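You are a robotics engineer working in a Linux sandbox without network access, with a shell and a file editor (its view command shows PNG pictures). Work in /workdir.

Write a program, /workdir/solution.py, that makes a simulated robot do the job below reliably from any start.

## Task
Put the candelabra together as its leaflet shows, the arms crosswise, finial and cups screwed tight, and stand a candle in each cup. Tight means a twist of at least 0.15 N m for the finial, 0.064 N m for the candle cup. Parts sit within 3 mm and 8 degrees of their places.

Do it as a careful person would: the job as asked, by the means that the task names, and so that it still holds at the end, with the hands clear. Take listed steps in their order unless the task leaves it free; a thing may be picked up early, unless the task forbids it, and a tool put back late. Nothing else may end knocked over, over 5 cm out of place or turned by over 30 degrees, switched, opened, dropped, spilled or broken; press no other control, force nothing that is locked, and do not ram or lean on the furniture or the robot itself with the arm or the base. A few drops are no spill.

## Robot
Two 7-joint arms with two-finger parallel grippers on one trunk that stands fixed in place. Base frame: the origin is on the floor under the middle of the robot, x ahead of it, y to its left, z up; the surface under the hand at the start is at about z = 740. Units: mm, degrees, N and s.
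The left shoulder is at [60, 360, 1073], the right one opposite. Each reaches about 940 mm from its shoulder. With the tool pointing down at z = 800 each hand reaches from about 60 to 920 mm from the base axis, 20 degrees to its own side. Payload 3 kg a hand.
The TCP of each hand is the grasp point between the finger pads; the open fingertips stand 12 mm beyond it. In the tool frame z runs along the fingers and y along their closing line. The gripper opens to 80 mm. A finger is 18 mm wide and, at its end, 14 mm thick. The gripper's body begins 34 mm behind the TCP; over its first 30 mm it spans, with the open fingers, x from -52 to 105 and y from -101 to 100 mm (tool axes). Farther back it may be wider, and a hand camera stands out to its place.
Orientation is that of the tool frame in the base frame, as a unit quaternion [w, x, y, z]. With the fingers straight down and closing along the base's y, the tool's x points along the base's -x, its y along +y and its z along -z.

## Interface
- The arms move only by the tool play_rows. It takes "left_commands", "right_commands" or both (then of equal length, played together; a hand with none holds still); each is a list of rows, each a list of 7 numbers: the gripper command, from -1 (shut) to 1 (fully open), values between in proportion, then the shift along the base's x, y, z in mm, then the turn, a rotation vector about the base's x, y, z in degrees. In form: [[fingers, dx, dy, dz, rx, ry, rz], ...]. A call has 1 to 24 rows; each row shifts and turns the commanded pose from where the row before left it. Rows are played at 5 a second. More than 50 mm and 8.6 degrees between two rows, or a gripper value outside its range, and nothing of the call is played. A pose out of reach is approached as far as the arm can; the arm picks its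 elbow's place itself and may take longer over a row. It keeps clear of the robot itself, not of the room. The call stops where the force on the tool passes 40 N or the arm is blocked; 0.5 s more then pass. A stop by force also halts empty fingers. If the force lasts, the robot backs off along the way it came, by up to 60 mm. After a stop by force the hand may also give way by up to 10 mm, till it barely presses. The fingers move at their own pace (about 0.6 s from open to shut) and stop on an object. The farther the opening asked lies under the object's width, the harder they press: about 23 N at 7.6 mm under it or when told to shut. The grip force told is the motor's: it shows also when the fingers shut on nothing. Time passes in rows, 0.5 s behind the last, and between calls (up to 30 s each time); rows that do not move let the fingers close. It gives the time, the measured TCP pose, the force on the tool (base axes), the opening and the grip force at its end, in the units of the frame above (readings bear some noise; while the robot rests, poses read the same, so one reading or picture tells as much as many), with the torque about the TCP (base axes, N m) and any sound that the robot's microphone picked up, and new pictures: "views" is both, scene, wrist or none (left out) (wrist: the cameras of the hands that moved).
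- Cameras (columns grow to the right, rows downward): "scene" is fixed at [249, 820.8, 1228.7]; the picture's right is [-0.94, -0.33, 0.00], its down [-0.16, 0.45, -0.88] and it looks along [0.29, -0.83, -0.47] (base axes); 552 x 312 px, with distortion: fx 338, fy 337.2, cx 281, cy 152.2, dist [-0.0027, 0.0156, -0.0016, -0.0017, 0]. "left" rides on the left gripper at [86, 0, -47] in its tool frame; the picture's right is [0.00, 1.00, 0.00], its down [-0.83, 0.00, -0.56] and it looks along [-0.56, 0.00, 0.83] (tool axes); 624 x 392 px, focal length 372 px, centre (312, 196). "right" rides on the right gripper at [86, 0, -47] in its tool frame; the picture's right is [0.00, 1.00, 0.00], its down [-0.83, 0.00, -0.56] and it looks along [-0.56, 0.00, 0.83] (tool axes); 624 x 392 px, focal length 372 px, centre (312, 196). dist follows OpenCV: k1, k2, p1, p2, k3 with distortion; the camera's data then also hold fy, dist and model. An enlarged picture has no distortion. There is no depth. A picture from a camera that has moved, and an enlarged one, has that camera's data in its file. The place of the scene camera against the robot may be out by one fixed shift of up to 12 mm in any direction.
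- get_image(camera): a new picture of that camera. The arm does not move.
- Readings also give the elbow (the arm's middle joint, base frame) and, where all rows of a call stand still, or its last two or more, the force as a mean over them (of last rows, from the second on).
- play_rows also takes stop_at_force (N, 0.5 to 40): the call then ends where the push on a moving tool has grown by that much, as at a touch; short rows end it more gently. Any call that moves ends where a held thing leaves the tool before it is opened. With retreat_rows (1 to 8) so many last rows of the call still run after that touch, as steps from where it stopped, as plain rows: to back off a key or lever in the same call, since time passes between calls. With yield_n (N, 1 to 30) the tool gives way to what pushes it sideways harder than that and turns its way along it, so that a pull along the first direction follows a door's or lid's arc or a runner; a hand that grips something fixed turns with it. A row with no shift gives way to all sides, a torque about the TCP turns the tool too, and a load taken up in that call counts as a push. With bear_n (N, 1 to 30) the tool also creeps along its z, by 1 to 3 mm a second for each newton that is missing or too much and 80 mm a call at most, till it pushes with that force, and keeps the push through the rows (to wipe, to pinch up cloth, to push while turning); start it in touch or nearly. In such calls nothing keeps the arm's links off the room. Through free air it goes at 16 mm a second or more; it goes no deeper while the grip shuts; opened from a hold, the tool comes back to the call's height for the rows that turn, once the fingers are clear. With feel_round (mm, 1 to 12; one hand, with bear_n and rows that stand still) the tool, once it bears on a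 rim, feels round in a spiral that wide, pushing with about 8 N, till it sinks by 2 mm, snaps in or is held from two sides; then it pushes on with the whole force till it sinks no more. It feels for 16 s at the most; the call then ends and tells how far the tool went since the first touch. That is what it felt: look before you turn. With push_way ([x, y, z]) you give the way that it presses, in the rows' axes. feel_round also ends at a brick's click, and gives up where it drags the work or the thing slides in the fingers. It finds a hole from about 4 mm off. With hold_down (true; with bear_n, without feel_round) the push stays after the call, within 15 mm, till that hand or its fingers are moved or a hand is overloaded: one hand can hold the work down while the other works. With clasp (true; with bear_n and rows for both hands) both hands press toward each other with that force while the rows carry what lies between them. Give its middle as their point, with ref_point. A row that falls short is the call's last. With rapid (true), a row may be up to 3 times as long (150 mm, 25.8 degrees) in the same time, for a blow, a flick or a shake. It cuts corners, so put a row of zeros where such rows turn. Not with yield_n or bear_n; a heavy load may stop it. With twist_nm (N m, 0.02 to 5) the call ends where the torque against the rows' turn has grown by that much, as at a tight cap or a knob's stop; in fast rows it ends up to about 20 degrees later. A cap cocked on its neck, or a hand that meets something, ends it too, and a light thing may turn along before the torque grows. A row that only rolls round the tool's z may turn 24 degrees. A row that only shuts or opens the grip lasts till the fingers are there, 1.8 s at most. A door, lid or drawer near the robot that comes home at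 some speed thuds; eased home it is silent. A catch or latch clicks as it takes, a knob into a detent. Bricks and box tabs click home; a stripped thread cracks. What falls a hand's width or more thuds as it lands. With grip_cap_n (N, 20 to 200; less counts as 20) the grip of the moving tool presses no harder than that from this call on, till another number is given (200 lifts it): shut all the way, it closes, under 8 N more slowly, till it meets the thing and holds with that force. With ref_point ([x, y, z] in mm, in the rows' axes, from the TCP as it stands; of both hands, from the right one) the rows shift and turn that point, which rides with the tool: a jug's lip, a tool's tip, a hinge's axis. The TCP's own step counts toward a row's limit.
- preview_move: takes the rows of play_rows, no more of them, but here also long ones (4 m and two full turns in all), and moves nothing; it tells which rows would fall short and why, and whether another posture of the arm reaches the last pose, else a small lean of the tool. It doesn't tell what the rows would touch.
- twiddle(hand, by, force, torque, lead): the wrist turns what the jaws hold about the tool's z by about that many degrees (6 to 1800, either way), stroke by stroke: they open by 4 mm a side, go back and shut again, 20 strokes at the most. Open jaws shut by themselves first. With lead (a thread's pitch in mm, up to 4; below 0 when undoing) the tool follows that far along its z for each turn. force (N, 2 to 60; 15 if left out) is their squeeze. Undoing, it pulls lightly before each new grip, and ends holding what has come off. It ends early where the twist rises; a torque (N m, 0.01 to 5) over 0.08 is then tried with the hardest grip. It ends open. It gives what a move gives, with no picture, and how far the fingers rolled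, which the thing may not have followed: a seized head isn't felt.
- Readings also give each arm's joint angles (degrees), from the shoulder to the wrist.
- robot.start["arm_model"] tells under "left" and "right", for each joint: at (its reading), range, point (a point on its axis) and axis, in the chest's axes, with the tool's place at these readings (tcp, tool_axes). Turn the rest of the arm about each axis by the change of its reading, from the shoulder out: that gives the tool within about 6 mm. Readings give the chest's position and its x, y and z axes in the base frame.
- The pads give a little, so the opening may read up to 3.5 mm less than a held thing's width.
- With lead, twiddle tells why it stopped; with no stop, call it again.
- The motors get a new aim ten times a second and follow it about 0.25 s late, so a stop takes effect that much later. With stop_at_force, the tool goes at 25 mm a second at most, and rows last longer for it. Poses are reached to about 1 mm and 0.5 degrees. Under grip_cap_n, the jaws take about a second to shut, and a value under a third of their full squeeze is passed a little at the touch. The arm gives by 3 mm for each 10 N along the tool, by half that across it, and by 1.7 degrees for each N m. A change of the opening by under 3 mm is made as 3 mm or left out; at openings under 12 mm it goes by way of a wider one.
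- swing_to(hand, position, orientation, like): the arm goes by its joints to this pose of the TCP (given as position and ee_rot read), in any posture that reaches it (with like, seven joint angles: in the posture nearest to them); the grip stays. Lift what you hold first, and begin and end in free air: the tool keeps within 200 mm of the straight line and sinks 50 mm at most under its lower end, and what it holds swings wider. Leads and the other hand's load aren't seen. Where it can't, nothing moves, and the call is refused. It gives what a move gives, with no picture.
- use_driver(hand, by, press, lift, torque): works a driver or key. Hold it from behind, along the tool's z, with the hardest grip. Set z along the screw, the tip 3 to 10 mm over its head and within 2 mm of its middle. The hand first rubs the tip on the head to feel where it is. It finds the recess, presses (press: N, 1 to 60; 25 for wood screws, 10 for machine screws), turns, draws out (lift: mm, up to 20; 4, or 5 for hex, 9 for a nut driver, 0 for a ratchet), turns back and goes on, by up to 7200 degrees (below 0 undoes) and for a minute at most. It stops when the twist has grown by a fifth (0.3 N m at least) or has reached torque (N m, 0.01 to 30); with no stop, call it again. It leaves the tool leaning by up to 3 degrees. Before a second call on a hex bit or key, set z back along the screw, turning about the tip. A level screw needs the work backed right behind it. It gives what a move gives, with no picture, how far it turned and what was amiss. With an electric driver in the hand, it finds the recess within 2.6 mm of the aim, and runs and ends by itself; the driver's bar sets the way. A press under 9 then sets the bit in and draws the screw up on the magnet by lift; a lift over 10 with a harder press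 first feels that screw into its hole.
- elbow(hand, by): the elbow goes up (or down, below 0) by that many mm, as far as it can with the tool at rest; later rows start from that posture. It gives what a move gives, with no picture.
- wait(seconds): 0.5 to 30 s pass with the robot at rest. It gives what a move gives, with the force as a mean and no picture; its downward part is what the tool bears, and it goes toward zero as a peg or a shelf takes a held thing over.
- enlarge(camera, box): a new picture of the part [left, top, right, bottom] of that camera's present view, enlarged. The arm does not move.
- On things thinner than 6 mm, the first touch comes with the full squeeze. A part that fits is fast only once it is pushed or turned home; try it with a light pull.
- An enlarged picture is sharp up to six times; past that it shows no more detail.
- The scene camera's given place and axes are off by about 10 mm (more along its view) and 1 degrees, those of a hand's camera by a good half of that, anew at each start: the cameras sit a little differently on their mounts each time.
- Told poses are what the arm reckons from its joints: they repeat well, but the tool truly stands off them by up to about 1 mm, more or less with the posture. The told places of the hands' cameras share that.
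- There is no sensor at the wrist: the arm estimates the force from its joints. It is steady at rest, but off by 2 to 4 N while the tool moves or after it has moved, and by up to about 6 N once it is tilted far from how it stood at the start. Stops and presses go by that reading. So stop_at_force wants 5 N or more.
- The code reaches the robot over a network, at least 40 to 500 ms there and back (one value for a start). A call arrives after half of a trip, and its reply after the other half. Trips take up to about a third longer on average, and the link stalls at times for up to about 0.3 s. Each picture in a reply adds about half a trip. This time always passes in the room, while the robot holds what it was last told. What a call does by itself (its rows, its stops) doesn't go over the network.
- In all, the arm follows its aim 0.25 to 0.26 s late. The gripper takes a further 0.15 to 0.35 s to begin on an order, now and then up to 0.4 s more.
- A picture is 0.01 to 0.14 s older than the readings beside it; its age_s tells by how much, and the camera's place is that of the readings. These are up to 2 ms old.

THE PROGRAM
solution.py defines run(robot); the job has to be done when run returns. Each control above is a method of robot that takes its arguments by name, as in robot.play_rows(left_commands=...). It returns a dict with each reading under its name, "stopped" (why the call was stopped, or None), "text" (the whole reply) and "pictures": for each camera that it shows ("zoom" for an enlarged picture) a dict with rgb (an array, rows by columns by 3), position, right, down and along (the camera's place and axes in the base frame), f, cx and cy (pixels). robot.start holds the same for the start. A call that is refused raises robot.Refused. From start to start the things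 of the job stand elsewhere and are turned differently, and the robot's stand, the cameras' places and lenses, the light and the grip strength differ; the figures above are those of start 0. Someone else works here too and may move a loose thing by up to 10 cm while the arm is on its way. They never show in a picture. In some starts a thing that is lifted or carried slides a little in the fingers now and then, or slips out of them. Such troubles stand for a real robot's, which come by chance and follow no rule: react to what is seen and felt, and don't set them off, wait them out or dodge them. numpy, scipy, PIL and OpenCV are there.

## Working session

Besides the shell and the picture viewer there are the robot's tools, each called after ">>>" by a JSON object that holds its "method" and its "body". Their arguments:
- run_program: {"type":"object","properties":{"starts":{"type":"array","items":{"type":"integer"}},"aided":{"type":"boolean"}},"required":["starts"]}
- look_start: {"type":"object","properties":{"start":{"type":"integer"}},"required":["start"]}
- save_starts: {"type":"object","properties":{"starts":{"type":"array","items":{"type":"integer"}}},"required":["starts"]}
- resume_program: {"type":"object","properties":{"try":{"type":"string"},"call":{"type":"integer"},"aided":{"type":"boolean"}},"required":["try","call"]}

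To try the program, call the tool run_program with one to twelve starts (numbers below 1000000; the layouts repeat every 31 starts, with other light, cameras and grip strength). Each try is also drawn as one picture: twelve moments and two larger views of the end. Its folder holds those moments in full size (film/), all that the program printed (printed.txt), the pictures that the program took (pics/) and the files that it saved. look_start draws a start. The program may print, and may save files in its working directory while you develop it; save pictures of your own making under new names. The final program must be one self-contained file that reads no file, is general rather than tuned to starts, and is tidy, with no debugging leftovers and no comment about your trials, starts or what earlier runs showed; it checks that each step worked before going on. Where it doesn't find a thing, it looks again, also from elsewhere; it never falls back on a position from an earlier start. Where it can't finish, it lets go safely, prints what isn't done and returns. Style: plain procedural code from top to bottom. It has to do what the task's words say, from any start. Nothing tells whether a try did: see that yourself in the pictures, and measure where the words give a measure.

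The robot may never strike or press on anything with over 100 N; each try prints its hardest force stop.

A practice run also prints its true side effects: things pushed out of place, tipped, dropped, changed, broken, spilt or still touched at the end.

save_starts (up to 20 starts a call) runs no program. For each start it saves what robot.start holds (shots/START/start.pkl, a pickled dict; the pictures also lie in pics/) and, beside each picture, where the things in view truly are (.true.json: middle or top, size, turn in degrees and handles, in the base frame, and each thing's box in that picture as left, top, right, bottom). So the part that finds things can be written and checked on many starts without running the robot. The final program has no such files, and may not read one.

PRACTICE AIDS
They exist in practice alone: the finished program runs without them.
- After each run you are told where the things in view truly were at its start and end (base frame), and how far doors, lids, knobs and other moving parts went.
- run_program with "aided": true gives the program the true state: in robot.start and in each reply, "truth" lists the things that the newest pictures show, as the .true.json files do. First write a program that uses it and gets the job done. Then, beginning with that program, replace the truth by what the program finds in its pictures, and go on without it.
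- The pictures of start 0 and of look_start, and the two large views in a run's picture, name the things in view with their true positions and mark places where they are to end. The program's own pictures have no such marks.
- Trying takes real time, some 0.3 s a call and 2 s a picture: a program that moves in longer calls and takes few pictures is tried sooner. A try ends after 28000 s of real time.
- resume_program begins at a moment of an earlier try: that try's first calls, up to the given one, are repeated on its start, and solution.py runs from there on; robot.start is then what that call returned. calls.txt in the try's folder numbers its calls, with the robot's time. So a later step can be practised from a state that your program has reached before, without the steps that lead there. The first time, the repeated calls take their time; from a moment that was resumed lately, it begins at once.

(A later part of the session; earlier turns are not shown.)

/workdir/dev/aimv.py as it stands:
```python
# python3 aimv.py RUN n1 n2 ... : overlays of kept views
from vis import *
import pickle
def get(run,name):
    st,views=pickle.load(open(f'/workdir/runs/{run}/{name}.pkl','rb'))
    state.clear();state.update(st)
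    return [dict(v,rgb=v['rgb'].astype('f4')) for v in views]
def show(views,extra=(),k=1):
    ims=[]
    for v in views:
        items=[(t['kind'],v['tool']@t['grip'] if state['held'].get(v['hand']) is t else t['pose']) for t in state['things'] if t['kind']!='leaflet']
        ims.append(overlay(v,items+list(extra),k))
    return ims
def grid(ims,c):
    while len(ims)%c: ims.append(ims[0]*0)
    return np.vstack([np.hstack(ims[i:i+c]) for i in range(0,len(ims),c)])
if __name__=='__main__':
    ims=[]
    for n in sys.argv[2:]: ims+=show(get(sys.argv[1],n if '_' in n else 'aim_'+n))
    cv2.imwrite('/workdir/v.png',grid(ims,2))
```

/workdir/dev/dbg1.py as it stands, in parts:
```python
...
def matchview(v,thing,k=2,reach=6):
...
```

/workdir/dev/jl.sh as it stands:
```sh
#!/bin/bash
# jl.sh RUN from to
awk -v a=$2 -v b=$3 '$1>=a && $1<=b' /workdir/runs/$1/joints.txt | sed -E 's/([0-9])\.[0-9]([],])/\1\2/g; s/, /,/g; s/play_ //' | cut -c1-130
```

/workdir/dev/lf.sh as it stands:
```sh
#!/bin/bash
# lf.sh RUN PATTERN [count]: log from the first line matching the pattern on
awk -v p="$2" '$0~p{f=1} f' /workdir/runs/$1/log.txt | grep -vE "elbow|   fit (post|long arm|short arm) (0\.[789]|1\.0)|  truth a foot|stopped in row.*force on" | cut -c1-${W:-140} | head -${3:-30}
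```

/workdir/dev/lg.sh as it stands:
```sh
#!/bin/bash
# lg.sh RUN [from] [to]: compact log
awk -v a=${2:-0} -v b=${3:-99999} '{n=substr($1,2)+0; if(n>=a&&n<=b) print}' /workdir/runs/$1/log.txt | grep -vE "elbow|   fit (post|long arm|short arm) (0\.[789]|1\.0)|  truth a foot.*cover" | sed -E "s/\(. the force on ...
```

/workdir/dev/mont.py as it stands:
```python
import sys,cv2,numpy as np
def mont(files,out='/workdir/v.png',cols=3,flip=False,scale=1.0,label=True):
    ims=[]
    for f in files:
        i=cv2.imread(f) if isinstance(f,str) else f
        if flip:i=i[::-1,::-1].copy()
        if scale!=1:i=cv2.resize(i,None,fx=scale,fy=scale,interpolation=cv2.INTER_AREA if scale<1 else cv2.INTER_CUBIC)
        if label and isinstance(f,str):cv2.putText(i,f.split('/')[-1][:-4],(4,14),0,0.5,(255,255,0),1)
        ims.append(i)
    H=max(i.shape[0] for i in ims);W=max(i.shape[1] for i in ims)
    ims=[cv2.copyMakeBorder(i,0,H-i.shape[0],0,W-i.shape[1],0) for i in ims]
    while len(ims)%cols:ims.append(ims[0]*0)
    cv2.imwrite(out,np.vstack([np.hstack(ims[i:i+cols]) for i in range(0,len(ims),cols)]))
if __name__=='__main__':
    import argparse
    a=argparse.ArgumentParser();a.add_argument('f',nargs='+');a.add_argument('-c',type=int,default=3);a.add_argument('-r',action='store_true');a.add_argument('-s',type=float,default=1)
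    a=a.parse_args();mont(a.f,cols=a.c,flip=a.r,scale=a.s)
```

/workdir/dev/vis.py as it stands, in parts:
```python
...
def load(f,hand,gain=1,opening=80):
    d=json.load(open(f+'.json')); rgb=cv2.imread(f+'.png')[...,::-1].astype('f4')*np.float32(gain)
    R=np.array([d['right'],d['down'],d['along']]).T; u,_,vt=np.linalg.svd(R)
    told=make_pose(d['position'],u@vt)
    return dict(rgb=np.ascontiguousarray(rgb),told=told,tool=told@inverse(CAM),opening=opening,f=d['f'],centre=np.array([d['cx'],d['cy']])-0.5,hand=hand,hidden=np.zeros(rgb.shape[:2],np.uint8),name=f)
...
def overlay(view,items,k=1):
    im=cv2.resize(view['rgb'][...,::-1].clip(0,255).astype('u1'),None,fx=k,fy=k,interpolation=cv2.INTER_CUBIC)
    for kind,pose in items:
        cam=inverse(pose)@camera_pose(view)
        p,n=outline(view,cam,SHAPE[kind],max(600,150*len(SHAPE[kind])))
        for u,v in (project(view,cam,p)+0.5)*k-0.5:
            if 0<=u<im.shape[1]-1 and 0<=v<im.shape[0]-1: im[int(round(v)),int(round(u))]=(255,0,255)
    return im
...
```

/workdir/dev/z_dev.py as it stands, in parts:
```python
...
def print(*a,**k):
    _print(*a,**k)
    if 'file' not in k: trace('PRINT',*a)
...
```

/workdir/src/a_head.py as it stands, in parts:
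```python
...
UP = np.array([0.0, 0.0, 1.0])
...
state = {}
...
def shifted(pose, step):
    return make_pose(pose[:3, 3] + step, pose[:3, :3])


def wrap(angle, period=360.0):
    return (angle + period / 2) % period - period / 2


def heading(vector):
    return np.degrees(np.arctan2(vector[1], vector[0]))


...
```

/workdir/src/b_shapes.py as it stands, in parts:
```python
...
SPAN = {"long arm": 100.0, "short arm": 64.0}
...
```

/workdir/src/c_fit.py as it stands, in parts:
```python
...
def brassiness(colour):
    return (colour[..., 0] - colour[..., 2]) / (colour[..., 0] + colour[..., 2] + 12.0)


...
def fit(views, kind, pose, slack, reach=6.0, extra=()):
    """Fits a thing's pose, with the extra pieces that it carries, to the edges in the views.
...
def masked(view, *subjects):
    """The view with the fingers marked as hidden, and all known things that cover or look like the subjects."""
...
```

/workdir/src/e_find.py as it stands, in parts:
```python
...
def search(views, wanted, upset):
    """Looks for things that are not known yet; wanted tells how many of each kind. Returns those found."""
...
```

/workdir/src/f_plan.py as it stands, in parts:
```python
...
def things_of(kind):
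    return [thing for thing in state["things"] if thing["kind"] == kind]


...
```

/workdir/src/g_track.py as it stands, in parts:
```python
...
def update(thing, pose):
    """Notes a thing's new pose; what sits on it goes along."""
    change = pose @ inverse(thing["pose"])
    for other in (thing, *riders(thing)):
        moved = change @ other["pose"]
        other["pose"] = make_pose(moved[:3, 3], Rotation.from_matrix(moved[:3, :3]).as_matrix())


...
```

```bash
cd /workdir/dev; W=170 ./lf.sh 026_start41 "CHECKPOINT collar" 70
```

```text
#398 t550 CHECKPOINT collar
#398 t550 shift finial left <744.0,411.7,753.3 y154.0 t89.6> <733.8,399.6,753.3 y124.0 t89.6>
#403 t557    fit finial 0.78 [-0.7, 0.1, 1.3] <743.3,411.9,754.6 y153.8 t91.8>
#408 t565 width finial left 25.90 42.60 [-25.9, 2.0, 2.0]
#412 t570    grip finial [0.5, 0.0, 0.0, 0.0, 0.0] [-0.0, -0.0, 2.4] free 0.77 [-1.1, -0.7, 2.4] 89.23
#415 t576 set down finial 2.10
#417 t579 shift finial left <734.5,398.9,753.3 y124.0 t89.6> <720.0,420.0,740.0 y95.9 t0.0>
#417 t579 PRINT setback: the left hand finds no free way
#424 t590 shift finial left <734.5,398.9,753.3 y124.0 t89.6> <733.8,399.6,753.3 y124.0 t89.6>
#427 t596    fit finial 0.86 [3.5, 2.7, 1.0] <738.0,401.6,754.4 y123.8 t91.4>
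#432 t604 width finial left 25.40 43.50 [-55.7, 1.5, 1.3]
#436 t609    grip finial [0.75, 0.0, 0.0, 0.0, 0.0] [0.0, 0.0, 1.6] free 0.83 [0.7, 0.5, 1.7] 89.34
#439 t615 set down finial 1.50
#441 t618 shift finial left <734.5,399.9,753.3 y124.0 t89.6> <733.8,399.6,753.3 y124.0 t89.6>
#444 t622    fit finial 0.90 [-0.9, 0.4, 1.1] <733.5,400.2,754.4 y124.2 t91.4>
#449 t630 width finial left 25.50 43.10 [-56.0, 1.8, 2.0]
#453 t634    grip finial [0.75, 0.0, 0.0, 0.0, 0.0] [0.0, 0.0, 2.0] free 0.83 [0.9, 0.6, 2.0] 89.71
#456 t641 set down finial 1.90
#458 t644 shift finial left <734.8,400.1,753.3 y124.0 t89.6> <733.8,399.6,753.3 y124.0 t89.6>
#461 t648    fit finial 0.90 [-0.9, 0.1, 1.2] <733.9,400.3,754.5 y123.9 t91.6>
#466 t656 width finial left 25.50 43.10 [-55.9, 2.2, 2.0]
#470 t660    grip finial [0.67, 0.0, 0.0, 0.0, 0.0] [0.0, 0.0, 1.7] free 0.83 [0.4, 0.2, 1.6] 89.42
#473 t667 set down finial 2.40
#475 t670 shift finial left <734.8,400.3,753.3 y124.0 t89.6> <733.8,399.6,753.3 y124.0 t89.6>
#478 t675    fit finial 0.90 [-0.5, 0.3, 1.0] <734.3,400.7,754.3 y124.3 t91.3>
#483 t684 width finial left 25.50 42.80 [-56.0, 1.5, 1.7]
#487 t688    grip finial [0.75, 0.0, 0.0, 0.0, 0.0] [0.0, 0.0, 1.9] free 0.83 [0.9, 0.6, 2.0] 89.38
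#490 t694 set down finial 2.80
#492 t697 shift finial left <733.8,400.1,753.3 y124.0 t89.6> <733.8,399.6,753.3 y124.0 t89.6>
#495 t701    fit finial 0.87 [-0.7, -0.1, 1.1] <733.2,400.0,754.4 y123.6 t91.5>
#500 t709 width finial left 25.50 42.90 [-56.7, 2.1, 1.8]
#504 t713    grip finial [0.83, 0.0, 0.0, 0.0, 0.0] [0.0, 0.0, 1.8] free 0.69 [0.6, 0.4, 1.8] 89.48
#507 t720 set down finial 1.80
#509 t723 shift finial left <734.3,400.5,753.3 y124.0 t89.6> <733.8,399.6,753.3 y124.0 t89.6>
#512 t729    fit finial 0.91 [-1.8, -0.1, 1.1] <732.5,400.4,754.4 y123.8 t91.5>
#517 t737 width finial left 25.50 43.60 [-56.6, 2.0, 1.9]
#518 t737    reply ['stopped in row 4 (left hand): the held thing left the tool; the commanded pose is now the measured one']
#518 t738 PRINT setback: the finial slipped out of the fingers
#526 t750    found finial <735.3,399.2,754.3 y123.6 t91.3> 0.88 {'finial': 1}
#526 t750 shift finial left <735.3,399.2,754.3 y123.6 t91.3> <733.6,399.5,754.3 y123.6 t91.3>
#529 t756    fit finial 0.88 [-0.0, 0.8, 0.1] <735.3,400.0,754.4 y124.0 t91.4>
#534 t765 width finial left 25.50 42.90 [-55.8, 0.0, 3.6]
#538 t769    grip finial [0.75, 0.0, 0.0, 0.0, 0.0] [0.0, 0.0, 1.8] free 0.92 [0.8, 0.3, 1.7] 91.07
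#541 t776 set down finial 1.10
#543 t779 shift finial left <734.2,399.3,754.3 y123.6 t91.3> <733.6,399.5,754.3 y123.6 t91.3>
#546 t783    fit finial 0.87 [-0.5, 0.0, 0.1] <733.7,399.3,754.4 y123.7 t91.5>
#551 t792 width finial left 25.50 43.10 [-56.4, 0.2, 3.6]
#555 t796    grip finial [0.67, 0.0, 0.0, 0.0, 0.0] [0.0, 0.0, 1.5] free 0.85 [1.0, 0.8, 1.7] 91.63
#558 t802 set down finial 2.00
#560 t805 shift finial left <733.4,399.5,754.3 y123.6 t91.3> <733.6,399.5,754.3 y123.6 t91.3>
#563 t809    fit finial 0.88 [-0.6, -0.8, -0.0] <732.8,398.7,754.3 y123.5 t91.3>
#568 t818 width finial left 25.50 42.80 [-56.4, -0.1, 3.6]
#572 t822    grip finial [0.75, 0.0, 0.0, 0.0, 0.0] [0.0, 0.0, 2.2] free 0.92 [0.6, 0.5, 2.2] 91.34
#575 t829 set down finial 1.40
#577 t832 shift finial left <734.3,398.4,754.3 y123.6 t91.3> <733.6,399.5,754.3 y123.6 t91.3>
#580 t836    fit finial 0.89 [-0.9, -0.4, 0.0] <733.4,398.0,754.3 y123.6 t91.3>
#585 t844 width finial left 25.50 43.00 [-56.4, -0.2, 3.7]
#589 t848    grip finial [0.67, 0.0, 0.0, 0.0, 0.0] [0.0, 0.0, 1.8] free 0.92 [0.7, 0.2, 1.7] 91.19
#592 t855 set down finial 1.10
#594 t858 shift finial left <733.9,399.1,754.3 y123.6 t91.3> <733.6,399.5,754.3 y123.6 t91.3>
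#597 t862    fit finial 0.88 [-1.5, -0.6, -0.1] <732.3,398.5,754.2 y123.5 t91.1>
#602 t870 width finial left 25.50 43.00 [-56.4, 0.1, 3.5]
#606 t874    grip finial [0.77, 0.0, 0.0, 0.0, 0.0] [0.0, 0.0, 1.8] free 0.92 [0.9, 0.5, 1.9] 91.63
#609 t881 set down finial 1.20
#611 t884 shift finial left <733.4,399.3,754.3 y123.6 t91.3> <733.6,399.5,754.3 y123.6 t91.3>
#614 t888    fit finial 0.88 [-0.3, -0.7, -0.0] <733.1,398.6,754.3 y123.5 t91.3>
#619 t896 width finial left 25.50 42.80 [-56.4, -0.1, 3.8]
#623 t901    grip finial [0.75, 0.0, 0.0, 0.0, 0.0] [0.0, 0.0, 1.3] free 0.92 [1.0, 0.4, 1.2] 91.23
#626 t907 set down finial 1.80
#628 t910 PRINT setback: the finial can't be taken from above
```

```bash
cd /workdir/dev; cat vis.py | head -40; W=170 ./lf.sh 026_start33 "CHECKPOINT collar" 22; ./jl.sh 026_start33 0 9999 | tail -22 | cut -c1-100
```

```text
import sys,json,glob,os,time
sys.path.insert(0,'/workdir')
for n in sorted(glob.glob('/workdir/src/[a-y]_*.py')): exec(compile(open(n).read(),n,'exec'))
from mont import mont
CAM=make_pose([86,0,-47],np.array([[0,1,0],[-0.8261,0,-0.5635],[-0.5635,0,0.8261]]).T)
def reset():
    state.clear(); state.update(mount={h:CAM.copy() for h in HANDS},things=[],held={},doubt=9.0,failed=[])
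def load(f,hand,gain=1,opening=80):
    d=json.load(open(f+'.json')); rgb=cv2.imread(f+'.png')[...,::-1].astype('f4')*np.float32(gain)
    R=np.array([d['right'],d['down'],d['along']]).T; u,_,vt=np.linalg.svd(R)
    told=make_pose(d['position'],u@vt)
    return dict(rgb=np.ascontiguousarray(rgb),told=told,tool=told@inverse(CAM),opening=opening,f=d['f'],centre=np.array([d['cx'],d['cy']])-0.5,hand=hand,hidden=np.zeros(rgb.shape[:2],np.uint8),name=f)
def run_views(folder):
    g={h:100/np.median(load(f'{folder}/pics/000_{h}',h)['rgb'][:280].reshape(-1,3),0) for h in HANDS}
    fs=sorted(glob.glob(f'{folder}/pics/*_left.png')+glob.glob(f'{folder}/pics/*_right.png'))
    return [load(f[:-4],h,g[h]) for f in fs for h in [f[:-4].split('_')[-1]]]
def overlay(view,items,k=1):
    im=cv2.resize(view['rgb'][...,::-1].clip(0,255).astype('u1'),None,fx=k,fy=k,interpolation=cv2.INTER_CUBIC)
    for kind,pose in items:
        cam=inverse(pose)@camera_pose(view)
        p,n=outline(view,cam,SHAPE[kind],max(600,150*len(SHAPE[kind])))
        for u,v in (project(view,cam,p)+0.5)*k-0.5:
            if 0<=u<im.shape[1]-1 and 0<=v<im.shape[0]-1: im[int(round(v)),int(round(u))]=(255,0,255)
    return im
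NAME={'candelabra foot':'foot','black bead':'bead','candle cup':'cup','votive candle':'candle','candelabra leaflet':'leaflet'}
def truth(s):
    th={}
    for c in ['scene','left','right']:
        for t in json.load(open(f'/workdir/shots/{s}/pics/000_{c}.true.json'))['things']:
            th[(t['name'],tuple(t['centre']))]=dict(t,kind=NAME.get(t['name'],t['name']))
    return list(th.values())
reset()
#282 t400 CHECKPOINT collar
#282 t400 shift finial left <597.7,293.1,753.8 y-56.8 t90.6> <595.4,278.6,753.8 y3.2 t90.6>
#285 t409    fit finial 0.96 [-0.1, 0.3, 0.6] <597.6,293.4,754.5 y-57.0 t91.6>
#289 t416 width finial left 26.10 35.70 [-57.0, -0.7, -0.6]
#293 t421    grip finial [1.0, 1.0, 0.71, 0.0, 0.0] [-0.0, -0.1, -0.7] free 1.00 [-1.4, -0.2, 0.5] 89.12
#296 t428 set down finial -0.60
#298 t431 shift finial left <595.7,278.4,753.8 y3.2 t90.6> <620.0,260.0,740.0 y-116.1 t0.0>
#302 t441    fit finial 0.84 [1.9, -3.1, -0.3] <597.6,275.3,753.5 y2.9 t90.0>
#307 t449 width finial left 25.50 36.20 [-177.3, 29.3, 0.7]
#312 t462    grip finial [0.93, 0.79, 0.71, 0.71, 0.0] [0.0, 0.0, -1.0] free 0.80 [0.1, -0.2, -1.8] 0.23
#315 t468 set down finial 0.10
#317 t471 PRINT setback: the left hand finds no free way
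#318 t474 PRINT setback: the left hand finds no free way
#319 t478 PRINT setback: the left hand finds no free way
#320 t481 PRINT setback: the left hand finds no free way
#321 t481    reply ['left hand out of reach, approached as far as the arm can: row 2 (row 2: the arm is stretched; short by 4.0 mm and 0.0 degrees)']
#321 t482 PRINT setback: the left hand finds no free way
#322 t482    reply ['left hand out of reach, approached as far as the arm can: row 1 (row 1: the arm is stretched; short by 4.0 mm and 0.0 degrees)']
#322 t483 PRINT setback: the left hand finds no free way
#323 t483    reply ['left hand out of reach, approached as far as the arm can: row 2 (row 2: the arm is stretched; short by 7.0 mm and 0.0 degrees)']
#323 t484 PRINT setback: the left hand finds no free way
#323 t484 PRINT not finished, as the left hand finds no free way; not in place: 1 x finial, 4 x cup, 4 x candle
300 l 440 [653,283,807] [-176,29,-0] e [350,398,1219] j [-14,50,26,86,-14,78,-161] F [1,2,0] 0.3 w 5
303 l 442 [650,279,799] [-177,29,0] e [350,399,1219] j [-15,50,26,88,-14,76,-162] F [-0,2,0] 0.25 w 
304 l 443 [650,278,800] [-177,29,0] e [350,399,1219] j [-15,50,26,87,-14,76,-162] F [-0,2,-0] 0.26 w
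305 l 444 [650,278,800] [-177,29,0] e [350,399,1219] j [-15,50,26,87,-14,76,-162] F [-0,2,-0] 0.26 w
306 l 447 [625,277,757] [-177,29,0] e [352,403,1212] j [-15,51,26,93,-16,70,-161] F [0,1,0] 0.23 w 5
307 l 449 [625,277,757] [-177,29,0] e [352,403,1212] j [-15,51,26,93,-16,70,-161] F [0,1,0] 0.23 w 2
308 l 450 [626,277,787] [-177,29,0] e [343,403,1230] j [-16,48,27,94,-15,72,-161] F [-1,1,-2] 0.13 w
309 l 456 [623,271,833] [-55,-16,0] e [281,308,1308] j [14,30,-3,113,-14,50,-34] F [0,0,-1] 0.06 w 2
310 l 461 [622,264,830] [63,-60,0] e [340,373,1241] j [-1,45,-5,96,50,87,31] F [1,3,-1] 0.37 w 25.5
313 l 463 [621,264,829] [63,-60,0] e [341,372,1240] j [-1,45,-5,96,50,87,31] F [0,3,-1] 0.4 w 25.5
314 l 466 [621,264,781] [63,-60,0] e [356,374,1210] j [-1,51,-4,93,51,85,29] F [1,2,-0] 0.23 w 25.5
315 l 468 [622,264,769] [63,-60,0] e [360,374,1202] j [-2,52,-4,92,51,84,29] F [-0,3,1] 0.45 w 25.5
316 l 470 [622,264,769] [63,-60,0] e [360,374,1202] j [-2,52,-4,92,51,84,29] F [-0,3,1] 0.45 w 50.5
317 l 471 [645,310,798] [63,-60,0] e [360,395,1197] j [-5,53,-6,85,48,91,31] F [1,3,0] 0.29 w 50.5
318 l 474 [669,357,827] [63,-60,0] e [362,417,1185] j [-9,56,-6,76,46,98,33] F [0,1,0] 0.36 w 50.5
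319 l 478 [693,404,856] [63,-60,0] e [364,441,1159] j [-13,60,-6,63,45,106,37] F [0,2,0] 0.31 w 50.5
320 l 481 [718,451,885] [63,-60,0] e [366,473,1087] j [-19,73,-4,36,45,118,45] F [1,3,0] 0.3 w 50.5
321 l 482 [719,455,888] [63,-60,0] e [364,479,1066] j [-22,76,2,29,41,119,48] F [1,2,0] 0.19 w 50.5
322 l 483 [719,456,888] [63,-60,0] e [364,479,1060] j [-22,78,2,27,41,120,49] F [0,2,-0] 0.34 w 50.5
323 l 484 [718,460,891] [63,-60,0] e [363,480,1054] j [-22,79,3,25,40,121,49] F [0,3,-0] 0.26 w 50.5
324 l 485 [718,463,893] [62,-60,-0] e [363,481,1057] j [-23,78,4,26,39,120,49] F [0,2,0] 0.32 w 50.5
325 r 486 [439,-420,1070] [90,0,-0] e [-19,-351,1390] j [-8,-29,-1,148,0,61,-99] F [0,-0,-1] 0.06 w 
```

```bash
cd /workdir/dev; W=170 ./lf.sh 026_start42 "CHECKPOINT bead" 22; ls ../runs/026_start42 ../runs/026_start42/film | head -60
```

```text
#208 t351 CHECKPOINT bead
#216 t365 width short arm left 24.80 23.00 [-147.6, 0.0, -0.3]
#224 t376    grip short arm [0.08, 0.06, 0.07, 0.04, 0.05] [-0.0, -0.0, 0.5] free 0.10 [-5.2, -15.0, -3.7] 7.37
#224 t376    fit post 0.45 none None
#224 t376 PRINT setback: the foot is not where it was
#231 t388    fit post 0.00 none None
#234 t393    reply ['heard: thud', 'stopped in row 5 (left hand): the held thing left the tool; the commanded pose is now the measured one']
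#234 t395 PRINT setback: the short arm slipped out of the fingers
#241 t403    found {'short arm': 1}
#293 t483    found {'short arm': 1}
#337 t554    found {'short arm': 1}
#337 t554 PRINT setback: the short arm is not found
#343 t564    found {'short arm': 1}
#396 t645    found {'short arm': 1}
#440 t716    found {'short arm': 1}
#440 t716 PRINT setback: the short arm is not found
#446 t726    found {'short arm': 1}
#501 t808    found {'short arm': 1}
#545 t879    found {'short arm': 1}
#545 t879 PRINT setback: the short arm is not found
#551 t889    found {'short arm': 1}
#605 t970    found {'short arm': 1}
../runs/026_start42:
aim_141.pkl
aim_171.pkl
aim_196.pkl
aim_224.pkl
calls.txt
cp_123.pkl
cp_151.pkl
cp_181.pkl
cp_208.pkl
film
film.png
joints.txt
log.txt
pics
printed.txt
seat_151.pkl
seat_181.pkl
seat_208.pkl
solution.py

../runs/026_start42/film:
00_0s.png
01_34s.png
02_82s.png
03_137s.png
04_193s.png
05_272s.png
06_430s.png
07_590s.png
08_729s.png
09_857s.png
10_1060s.png
11_1207s.png
```

```bash
cd /workdir/dev; ./jl.sh 026_start42 214 241 | cut -c1-50; ls ../runs/026_start42/pics | grep png | sed -n 30,60p | tr '\n' ' '; cat mont.py; python3 aimv.py 026_start42 224
```

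```text
214 l 360 [539,138,803] [-147,0,-0] e [244,266,132
215 l 363 [540,138,754] [-147,0,-0] e [272,254,129
216 l 365 [540,138,754] [-147,0,-0] e [272,254,129
217 l 367 [539,138,784] [-147,0,-0] e [256,262,131
218 l 370 [547,14,935] [-75,0,-0] e [193,244,1348]
219 swing l 372 [547,14,934] [-74,0,-0] e [203,258
222 l 375 [673,47,934] [-74,0,-0] e [271,248,1295]
225 l 379 [673,47,964] [-74,0,-0] e [264,252,1304]
226 l 382 [589,47,1039] [-0,-0,0] e [185,273,1362]
229 l 386 [640,47,1040] [-70,-0,0] e [223,263,1339
232 l 392 [507,296,1040] [-23,-9,0] e [94,368,1398
233 swing l 393 [506,296,1039] [-23,-9,0] e [91,35
234 l 395 [441,417,1078] [-0,-14,-0] e [31,369,139
235 l 396 [441,417,1078] [-0,-14,-0] e [32,369,139
236 l 397 [391,417,1039] [-0,-0,0] e [-65,366,1375
239 l 402 [441,417,1040] [-70,0,-0] e [-13,409,138
170_right.png 181_right.png 189_left.png 200_left.png 204_left.png 215_left.png 218_left.png 228_left.png 231_left.png 244_left.png 247_left.png 258_left.png 261_left.png 266_left.png 269_left.png 276_left.png 279_left.png 283_left.png 286_left.png 290_left.png 293_left.png 298_left.png 304_left.png 309_right.png 313_right.png 319_right.png 322_right.png 326_right.png 333_right.png 339_left.png 342_left.png import sys,cv2,numpy as np
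def mont(files,out='/workdir/v.png',cols=3,flip=False,scale=1.0,label=True):
    ims=[]
    for f in files:
        i=cv2.imread(f) if isinstance(f,str) else f
        if flip:i=i[::-1,::-1].copy()
        if scale!=1:i=cv2.resize(i,None,fx=scale,fy=scale,interpolation=cv2.INTER_AREA if scale<1 else cv2.INTER_CUBIC)
        if label and isinstance(f,str):cv2.putText(i,f.split('/')[-1][:-4],(4,14),0,0.5,(255,255,0),1)
        ims.append(i)
    H=max(i.shape[0] for i in ims);W=max(i.shape[1] for i in ims)
    ims=[cv2.copyMakeBorder(i,0,H-i.shape[0],0,W-i.shape[1],0) for i in ims]
    while len(ims)%cols:ims.append(ims[0]*0)
    cv2.imwrite(out,np.vstack([np.hstack(ims[i:i+cols]) for i in range(0,len(ims),cols)]))
if __name__=='__main__':
    import argparse
    a=argparse.ArgumentParser();a.add_argument('f',nargs='+');a.add_argument('-c',type=int,default=3);a.add_argument('-r',action='store_true');a.add_argument('-s',type=float,default=1)
    a=a.parse_args();mont(a.f,cols=a.c,flip=a.r,scale=a.s)
```

View /workdir/v.png

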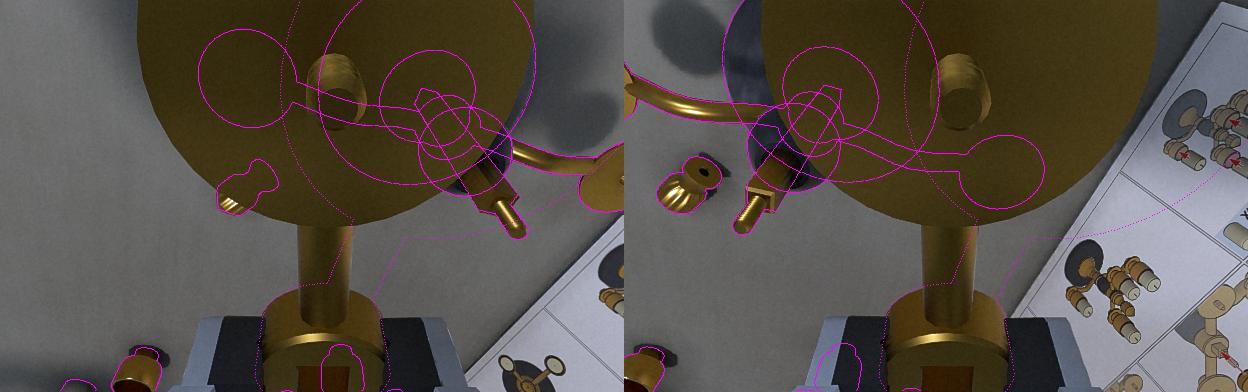

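```bash
cd /workdir/dev; for f in ../runs/02[3-6]_*/log.txt; do r=$(basename $(dirname $f)); grep -E "slipped out|has slid" $f | while read n t rest; do k=${n#\#}; echo "$r $n $rest :: $(./jl.sh $r $k $k | cut -c1-42)"; done; done | sed 's/PRINT setback: the //' | cut -c1-150; echo; grep -h "   grip" ../runs/026_*/log.txt | awk '{print}' | python3 -c "
import sys,re
for l in sys.stdin:
    m=re.match(r'(\S+) \S+\s+grip (.*?) (\[.*?\]) (\[.*?\]) free (\S+) (\[.*?\]) (\S+)',l)
    s=max(eval(m[3]));f=float(m[5])
    if max(s,f)<0.62 or abs(eval(m[4])[2])>4 or f>s+0.2: print(l.strip()[:150])
"
```

```text
026_start35 #205 bead slipped out of the fingers :: 205 r 376 [571,-45,881] [172,-0,-0] e [230
026_start35 #538 collar slipped out of the fingers :: 538 l 1044 [671,116,829] [-89,-0,0] e [298
026_start35 #916 candle slipped out of the fingers :: 916 r 2219 [626,-256,840] [90,-0,-0] e [26
026_start37 #380 collar slipped out of the fingers :: 380 l 607 [438,1,856] [-88,0,0] e [190,253
026_start37 #397 collar slipped out of the fingers :: 397 l 638 [441,-36,784] [-69,0,0] e [224,2
026_start41 #518 finial slipped out of the fingers :: 518 l 738 [717,425,784] [-56,2,1] e [332,3
026_start41 #879 finial slipped out of the fingers :: 879 l 1300 [715,424,816] [-56,-0,3] e [319
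026_start42 #234 short arm slipped out of the fingers :: 234 l 395 [441,417,1078] [-0,-14,-0] e [31

#178 t273    grip long arm [0.0, 0.0, 0.0, 0.0, 0.0] [0.0, 0.0, 0.0] free 0.09 [-3.9, -3.0, 1.8] 2.18
#748 t1627    grip candle [0.64, 0.64, 0.32, 0.23, 0.28] [0.0, -0.0, 0.6] free 0.92 [1.9, -3.7, -4.8] 3.00
#756 t1639    grip candle [0.71, 0.73, 0.63, 0.54, 0.46] [-0.0, -0.0, -0.2] free 1.00 [-1.7, 3.2, 5.0] 3.50
#272 t389    grip collar [0.0, 0.0, 0.0, 0.0, 0.0] [0.0, 0.0, 0.0] free 0.00 [0.0, 0.0, 0.0] 0.11
#354 t670    grip bead [0.86, 0.86, 0.66, 0.69, 0.66] [0.0, 0.1, 6.6] free 0.93 [1.3, 1.6, -0.3] 2.10
#414 t794    grip bead [0.62, 0.0, 0.0, 0.0, 0.0] [-0.0, -0.0, 4.1] free 0.60 [1.9, -1.8, 6.2] 100.36
#450 t884    grip bead [0.0, 0.0, 0.0, 0.0, 0.0] [-0.0, 0.0, 1.1] free 0.63 [9.0, 3.0, 0.5] 1.32
#480 t938    grip bead [0.97, 0.97, 0.95, 0.14, 0.06] [-0.1, -0.0, -4.2] free 0.95 [-0.6, -1.1, -2.8] 0.65
#95 t166    grip post [0.38, 0.0, 0.0, 0.0, 0.0] [0.0, 0.1, -0.7] free 0.65 [3.4, 0.0, 0.9] 2.15
#278 t449    grip long arm [0.0, 0.0, 0.0, 0.0, 0.0] [0.0, 0.0, 0.0] free 0.00 [0.0, 0.0, 0.0] 0.13
#891 t1920    grip candle [0.07, 0.09, 0.09, 0.11, 0.04] [0.0, -0.0, -6.2] free 0.21 [11.9, 3.6, -9.4] 22.24
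#1033 t2151    grip candle [0.72, 0.72, 0.35, 0.35, 0.34] [0.0, 0.0, 0.4] free 0.94 [1.2, 3.1, -2.8] 3.32
#1145 t2298    grip candle [0.77, 0.77, 0.37, 0.31, 0.2] [-0.0, 0.0, 0.1] free 0.98 [-1.5, 2.5, 2.9] 3.37
#768 t1675    grip candle [0.56, 0.42, 0.42, 0.42, 0.35] [0.0, 0.0, 0.6] free 0.41 [-3.8, -1.2, -8.4] 9.68
#163 t241    grip long arm [0.09, 0.0, 0.0, 0.0, 0.0] [-0.0, -0.0, 0.3] free 0.11 [-1.6, -2.9, 1.6] 7.10
#171 t253    grip long arm [0.0, 0.0, 0.0, 0.0, 0.0] [0.0, 0.0, 0.0] free 0.05 [-2.9, -0.2, -0.6] 4.67
#201 t285    grip long arm [0.0, 0.0, 0.0, 0.0, 0.0] [0.0, 0.0, 0.0] free 0.05 [-5.1, 0.9, -2.2] 6.63
#230 t316    grip long arm [0.0, 0.0, 0.0, 0.0, 0.0] [-0.0, -0.1, 0.4] free 0.05 [-3.2, -0.3, -0.5] 5.74
#258 t346    grip long arm [0.0, 0.0, 0.0, 0.0, 0.0] [-0.0, -0.0, 0.5] free 0.06 [-6.6, 1.1, -2.7] 9.41
#271 t367    grip long arm [0.0, 0.0, 0.0, 0.0, 0.0] [0.0, -0.0, 0.7] free 0.08 [2.8, -0.4, 1.3] 8.72
#301 t412    grip long arm [1.0, 1.0, 1.0, 1.0, 1.0] [0.1, -0.1, -4.6] free 1.00 [0.4, -0.1, -4.2] 0.19
#366 t508    grip short arm [1.0, 1.0, 1.0, 1.0, 1.0] [0.1, 0.0, -6.1] free 0.99 [0.2, -0.0, -6.1] 0.26
#412 t570    grip finial [0.5, 0.0, 0.0, 0.0, 0.0] [-0.0, -0.0, 2.4] free 0.77 [-1.1, -0.7, 2.4] 89.23
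#589 t848    grip finial [0.67, 0.0, 0.0, 0.0, 0.0] [0.0, 0.0, 1.8] free 0.92 [0.7, 0.2, 1.7] 91.19
#647 t939    grip finial [0.67, 0.0, 0.0, 0.0, 0.0] [0.0, 0.0, 2.3] free 0.92 [0.9, 0.4, 2.2] 91.19
#697 t1016    grip finial [0.69, 0.0, 0.0, 0.0, 0.0] [0.0, 0.0, 1.4] free 0.92 [1.0, 0.5, 1.5] 91.09
#714 t1042    grip finial [0.67, 0.0, 0.0, 0.0, 0.0] [0.0, 0.0, 2.0] free 0.92 [0.9, 0.7, 2.1] 91.60
#755 t1106    grip finial [0.67, 0.0, 0.0, 0.0, 0.0] [0.0, 0.0, 1.8] free 0.92 [0.8, 0.3, 1.7] 91.22
#823 t1210    grip finial [0.69, 0.0, 0.0, 0.0, 0.0] [0.0, 0.0, 1.3] free 0.92 [1.0, 0.5, 1.5] 91.19
#840 t1236    grip finial [0.62, 0.0, 0.0, 0.0, 0.0] [0.0, 0.0, 1.3] free 0.92 [0.8, 0.5, 1.4] 91.58
#864 t1274    grip finial [0.69, 0.0, 0.0, 0.0, 0.0] [0.0, 0.0, 0.2] free 0.92 [0.8, 0.3, 0.1] 90.96
#224 t376    grip short arm [0.08, 0.06, 0.07, 0.04, 0.05] [-0.0, -0.0, 0.5] free 0.10 [-5.2, -15.0, -3.7] 7.37
#104 t168    grip post [0.42, 0.42, 0.22, 0.11, 0.05] [0.2, 0.1, -1.7] free 0.70 [0.1, 3.0, -2.8] 2.45
#302 t476    grip finial [0.46, 0.0, 0.0, 0.0, 0.0] [-0.0, 0.0, 1.2] free 0.85 [-1.5, 2.2, 1.9] 93.15
```

```bash
cd /workdir/dev; grep -E "grip (long arm|collar) \[0.0" ../runs/026_*/log.txt | cut -c1-60; cat aimv.py; W=150 ./lg.sh 026_start41 150 175 | grep -v "put on"; python3 - <<'E'
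import pickle
from vis import *
ims=[]
for r,n in(('31',178),('37',278),('41',163),('41',230),('33',272),('32',272)):
    f=f'/workdir/runs/026_start{r}/aim_{n}.pkl'
    if not os.path.exists(f): continue
    s,V=pickle.load(open(f,'rb'));state.update(s);v=V[-1];v['rgb']=v['rgb'].astype('f4');t=state['held'][v['hand']]
    ims.append(overlay(v,[(t['kind'],v['tool']@t['grip'])]));print(r,n,t['grip'][:3,3].round(1),heading(t['grip'][:3,0]).round())
mont(ims,cols=3,scale=0.8)
E
```

```text
../runs/026_start32/log.txt:#178 t273    grip long arm [0.0,
../runs/026_start33/log.txt:#272 t389    grip collar [0.0, 0
../runs/026_start38/log.txt:#278 t449    grip long arm [0.0,
../runs/026_start41/log.txt:#163 t241    grip long arm [0.09
../runs/026_start41/log.txt:#171 t253    grip long arm [0.0,
../runs/026_start41/log.txt:#201 t285    grip long arm [0.0,
../runs/026_start41/log.txt:#230 t316    grip long arm [0.0,
../runs/026_start41/log.txt:#258 t346    grip long arm [0.0,
../runs/026_start41/log.txt:#271 t367    grip long arm [0.0,
# python3 aimv.py RUN n1 n2 ... : overlays of kept views
from vis import *
import pickle
def get(run,name):
    st,views=pickle.load(open(f'/workdir/runs/{run}/{name}.pkl','rb'))
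    state.clear();state.update(st)
    return [dict(v,rgb=v['rgb'].astype('f4')) for v in views]
def show(views,extra=(),k=1):
    ims=[]
    for v in views:
        items=[(t['kind'],v['tool']@t['grip'] if state['held'].get(v['hand']) is t else t['pose']) for t in state['things'] if t['kind']!='leaflet']
        ims.append(overlay(v,items+list(extra),k))
    return ims
def grid(ims,c):
    while len(ims)%c: ims.append(ims[0]*0)
    return np.vstack([np.hstack(ims[i:i+c]) for i in range(0,len(ims),c)])
if __name__=='__main__':
    ims=[]
    for n in sys.argv[2:]: ims+=show(get(sys.argv[1],n if '_' in n else 'aim_'+n))
    cv2.imwrite('/workdir/v.png',grid(ims,2))
#154 t231 width long arm left 24.80 42.10 [-136.9, -0.1, 0.0]
#163 t241    grip long arm [0.09, 0.0, 0.0, 0.0, 0.0] [-0.0, -0.0, 0.3] free 0.11 [-1.6, -2.9, 1.6] 7.10
#163 t241    truth a foot[610, 1, 813] y-90 ng arm[581, -56, 933] y-28
#169 t247    reply ["stopped in row 19 (left force
#171 t253    grip long arm [0.0, 0.0, 0.0, 0.0, 0.0] [0.0, 0.0, 0.0] free 0.05 [-2.9, -0.2, -0.6] 4.67
41 163 [-0.3 -0.  14.9] -28.0
```

View /workdir/v.png

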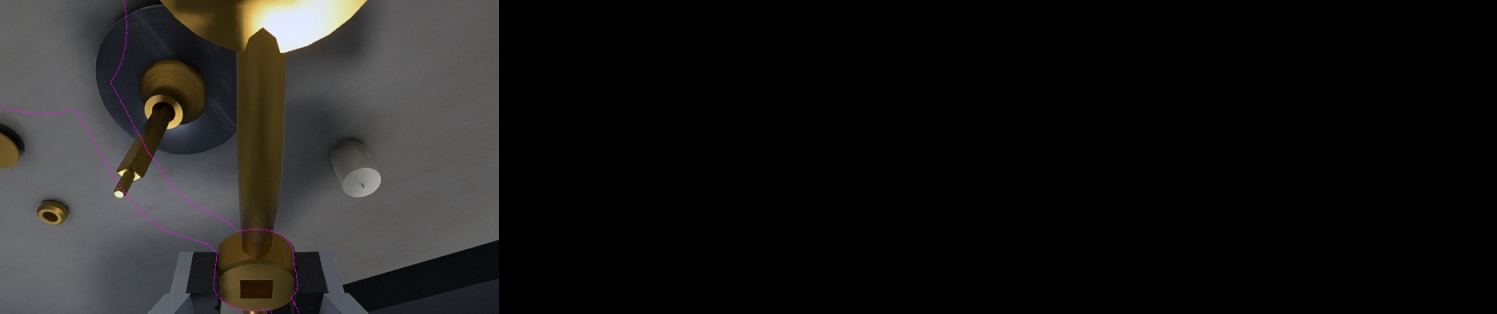

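```bash
cd /workdir/dev; python3 - <<'E'
import pickle,re
from vis import *
for f in sorted(glob.glob('/workdir/runs/02[4-6]_*/aim_*.pkl')):
    try: s,V=pickle.load(open(f,'rb'))
    except Exception: continue
    t=s['held'].get(V[-1]['hand'])
    if t and t['kind'] in SPAN:
        n=re.search(r'aim_(\d+)',f)[1];L=[l for l in open(os.path.dirname(f)+'/log.txt') if l.startswith('#'+n+' ') and 'grip' in l]
        sk=wrap(heading(t['grip'][:3,0]),180)
        if abs(sk)>4: print(f[14:],t['kind'],round(sk,1),L[0][20:110].strip() if L else '')
E
grep -B3 -A12 "#272 t389    grip" ../runs/026_start33/log.txt | cut -c1-140 | grep -v elbow; python3 aimv.py 026_start33 272
```

```text
026_start41/aim_163.pkl long arm -27.7 ng arm [0.09, 0.0, 0.0, 0.0, 0.0] [-0.0, -0.0, 0.3] free 0.11 [-1.6, -2.9, 1.6] 7.10
026_start42/aim_224.pkl short arm 14.0 ort arm [0.08, 0.06, 0.07, 0.04, 0.05] [-0.0, -0.0, 0.5] free 0.10 [-5.2, -15.0, -3.7] 7.3
#264 t379    fit long arm 0.95 [0.0, 0.0, 0.0] <490.9,121.6,796.0 y1.9 t0.0>
#264 t379    fit post 0.86 [-0.1, -0.0, 0.0] <490.8,121.6,740.0 y1.9 t0.0>
#270 t384    reply ["stopped in row 17 (left hand): the force on the tool changed by as much as was asked; the commanded pose now lies on th
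#272 t389    grip collar [0.0, 0.0, 0.0, 0.0, 0.0] [0.0, 0.0, 0.0] free 0.00 [0.0, 0.0, 0.0] 0.11
#272 t389 put on collar [0.0, 0.0] left 10.80 above seat 9.80 [-0.3, 3.5, 0.4]
#277 t393    reply ["stopped in row 9 (left hand): the force on the tool changed by as much as was asked; the commanded pose now lies on the
#277 t396 put on collar [-1.3, 0.0] left 1.16 above seat 0.16 [-1.1, 1.5, 1.2]
#282 t400    fit post 0.89 [-0.1, -0.4, 0.0] <490.8,121.2,740.0 y1.9 t0.0>
#282 t400    fit short arm 0.95 [0.0, 0.0, 0.0] <490.8,121.2,846.0 y91.8 t0.0>
#282 t400    fit long arm 0.97 [0.0, 0.0, 0.0] <490.8,121.2,796.0 y1.9 t0.0>
#282 t400    fit post 0.90 [0.1, 0.0, 0.0] <490.8,121.2,740.0 y1.9 t0.0>
#282 t400    fit collar 0.98 [0.0, -0.1, 1.3] <490.8,121.1,861.3 y1.9 t0.0>
#282 t400 seated collar 1.35
#282 t400 CHECKPOINT collar
#282 t400   truth a foot[491, 121] y180 t0 z740.0  cover[490, 121] y-121 t0 z760.0 ng arm[491, 121] y-178 t0 z796.0 k bead[491, 120] y79 t0 
#282 t400 shift finial left <597.7,293.1,753.8 y-56.8 t90.6> <595.4,278.6,753.8 y3.2 t90.6>Traceback (most recent call last):
  File "/workdir/dev/aimv.py", line 19, in <module>
    for n in sys.argv[2:]: ims+=show(get(sys.argv[1],n if '_' in n else 'aim_'+n))
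                                     ~~~^^^^^^^^^^^^^^^^^^^^^^^^^^^^^^^^^^^^^^^^^
  File "/workdir/dev/aimv.py", line 5, in get
    st,views=pickle.load(open(f'/workdir/runs/{run}/{name}.pkl','rb'))
                         ~~~~^^^^^^^^^^^^^^^^^^^^^^^^^^^^^^^^^^^^^^^^
FileNotFoundError: [Errno 2] No such file or directory: '/workdir/runs/026_start33/aim_272.pkl'
```

View /workdir/v.png

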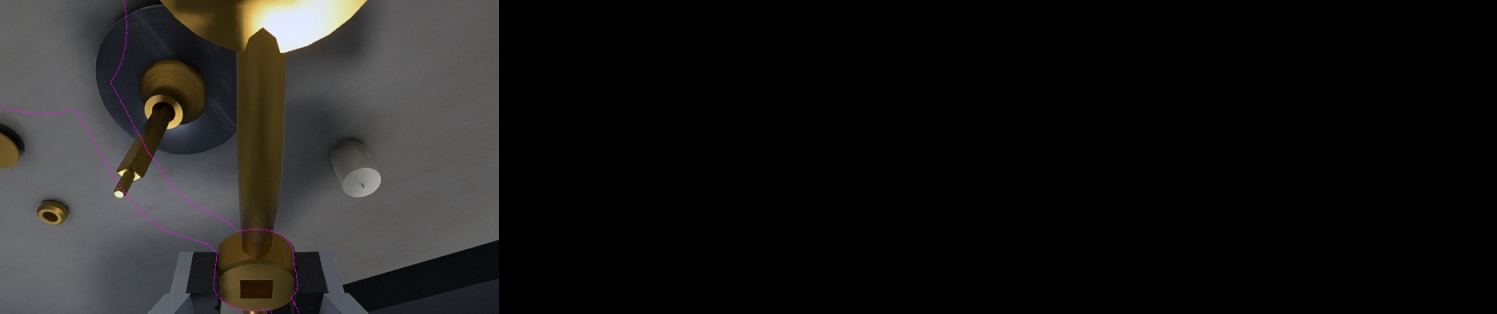

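```bash
cd /workdir/dev; cat dbg1.py; W=140 ./lg.sh 026_start43 140 175 | head -40; ls ../runs/026_start43/seat*; python3 aimv.py 026_start43 $(ls ../runs/026_start43/ | grep seat | sort -t_ -k2 -n | head -3 | sed 's/.pkl//')
```

```text
from aimv import *
def trace(*a): print(*[np.round(x[:3,3],1) if isinstance(x,np.ndarray) and x.shape==(4,4) else (np.round(x,2) if not isinstance(x,str) and x is not None else x) for x in a])
import vis
vis.__dict__['trace']=trace
def matchview(v,thing,k=2,reach=6):
    group=[thing]+[r for r in riders(thing) if r['kind'] not in MATERIAL]
    extra=[apply(inverse(thing['pose'])@r['pose'],p) for r in group[1:] for p in SHAPE[r['kind']]]
    mv=masked(v,*group)
    m=match_edges(mv,thing['kind'],thing['pose'],reach,extra)
    im=cv2.resize((v['rgb'][...,::-1]*1.6*(1-0.5*(mv['hidden'][...,None]>0))).clip(0,255).astype('u1'),None,fx=k,fy=k,interpolation=cv2.INTER_CUBIC)
    px=project(v,inverse(thing['pose'])@camera_pose(v),m['points'])
    for p,f,w in zip(px,m['found'],m['weights']):
        a=tuple(np.rint((p+.5)*k-.5).astype(int).tolist());b=tuple(np.rint((f+.5)*k-.5).astype(int).tolist())
        cv2.circle(im,a,1,(255,0,255),-1)
        if w>0.4: cv2.line(im,a,b,(0,255,0),1)
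    return im
if __name__=='__main__':
    views=get(sys.argv[1],sys.argv[2])
    for t in state['things']:
        if t['fixed']: print(t['kind'],t['pose'][:3,3].round(1),round(heading(t['pose'][:3,0]),1))
    post=things_of('post')[0]
    cv2.imwrite('/workdir/v.png',np.vstack([matchview(v,post) for v in views]))
#144 t218 width bell cover left 24.70 24.80 [-90.0, 0.2, 0.0]
#152 t228    grip bell cover [0.86, 0.88, 0.25, 0.12, 0.0] [0.0, -0.0, 0.4] free 0.96 [0.1, 0.4, -0.3] 3.17
#152 t228    truth a foot[550, -61, 813] y-90
#159 t244 put on bell cover [0.0, 0.0] left -2.03 above seat 52.90 [0.6, -0.5, 0.5]
#164 t249    fit bell cover 0.00 none None
#164 t249 seated bell cover None
#167 t251    fit bell cover 0.00 none None
#167 t251 seated bell cover None
#170 t255    fit bell cover 0.00 none None
#170 t255 seated bell cover None
#170 t255 PRINT setback: the bell cover is not in its place
../runs/026_start43/seat_164.pkl
../runs/026_start43/seat_167.pkl
../runs/026_start43/seat_170.pkl
```

View /workdir/v.png

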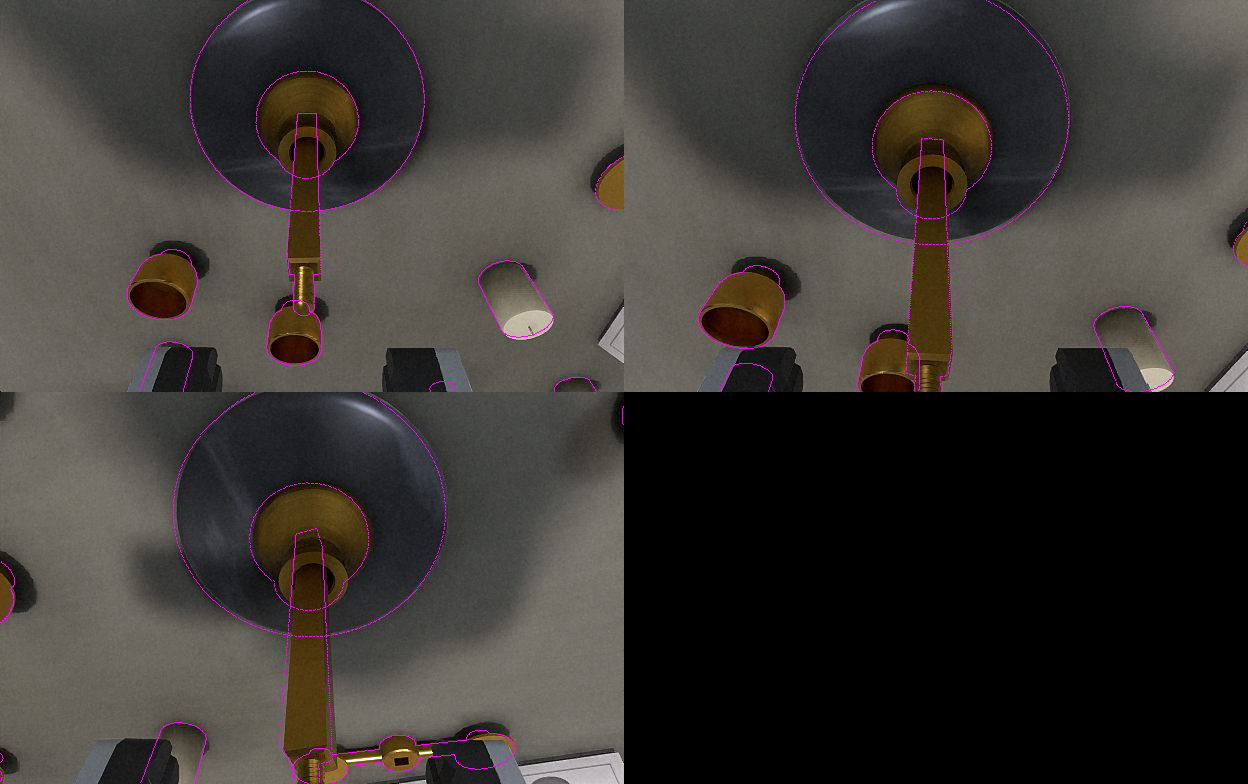

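```bash
cd /workdir/dev; python3 - <<'E'
from dbg1 import *
ims=[]
for n in('seat_164','seat_170'):
    v=get('026_start43',n)[0];t=things_of('bell cover')[0]
    mv=masked(v,t)
    print([round(fit([mv],'bell cover',shifted(t['pose'],UP*r),[.2,.2,5,0,0,0],8)[1],2) for r in range(0,70,8)],state['gain'])
    ims.append(matchview(v,t,2,3)[60:560,350:950])
    print(v['rgb'][100,260:360:6].round().tolist(), brassiness(v['rgb'][110,240:380:8]).round(2))
cv2.imwrite('/workdir/v.png',np.hstack(ims))
E
```

```text
[0.98, 0.98, 0.98, 0.05, 0.04, 0.02, 0.0, 0.0, 0.0] {'left': array([1.1111112, 1.1235955, 1.2345679], dtype=float32), 'right': array([0.98039216, 1.        , 1.1627907 ], dtype=float32)}
[[17.0, 15.0, 4.0], [58.0, 44.0, 16.0], [74.0, 54.0, 20.0], [77.0, 57.0, 20.0], [81.0, 62.0, 22.0], [87.0, 69.0, 26.0], [83.0, 64.0, 25.0], [71.0, 53.0, 16.0], [72.0, 54.0, 20.0], [66.0, 51.0, 12.0], [69.0, 53.0, 16.0], [80.0, 57.0, 17.0], [84.0, 61.0, 20.0], [94.0, 71.0, 27.0], [88.0, 61.0, 14.0], [84.0, 60.0, 20.0], [21.0, 17.0, 15.0]] [-0.08 -0.04  0.04  0.56  0.53  0.49  0.55  0.52  0.51  0.57  0.59  0.48
  0.56  0.53  0.54 -0.06 -0.03 -0.06]
[0.52, 0.53, 0.18, 0.02, 0.0, 0.0, 0.0, 0.0, 0.0] {'left': array([1.1111112, 1.1235955, 1.2345679], dtype=float32), 'right': array([0.98039216, 1.        , 1.1627907 ], dtype=float32)}
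[[30.0, 29.0, 36.0], [29.0, 30.0, 33.0], [27.0, 28.0, 31.0], [27.0, 20.0, 10.0], [43.0, 31.0, 12.0], [41.0, 28.0, 0.0], [68.0, 54.0, 19.0], [72.0, 55.0, 20.0], [74.0, 56.0, 19.0], [79.0, 60.0, 21.0], [81.0, 62.0, 22.0], [78.0, 61.0, 19.0], [83.0, 65.0, 31.0], [57.0, 42.0, 10.0], [32.0, 21.0, 0.0], [27.0, 20.0, 12.0], [23.0, 27.0, 28.0]] [-0.06 -0.04 -0.07  0.02  0.47  0.5   0.58  0.53  0.51  0.57  0.5   0.51
  0.51  0.52  0.42  0.35 -0.08 -0.1 ]
```

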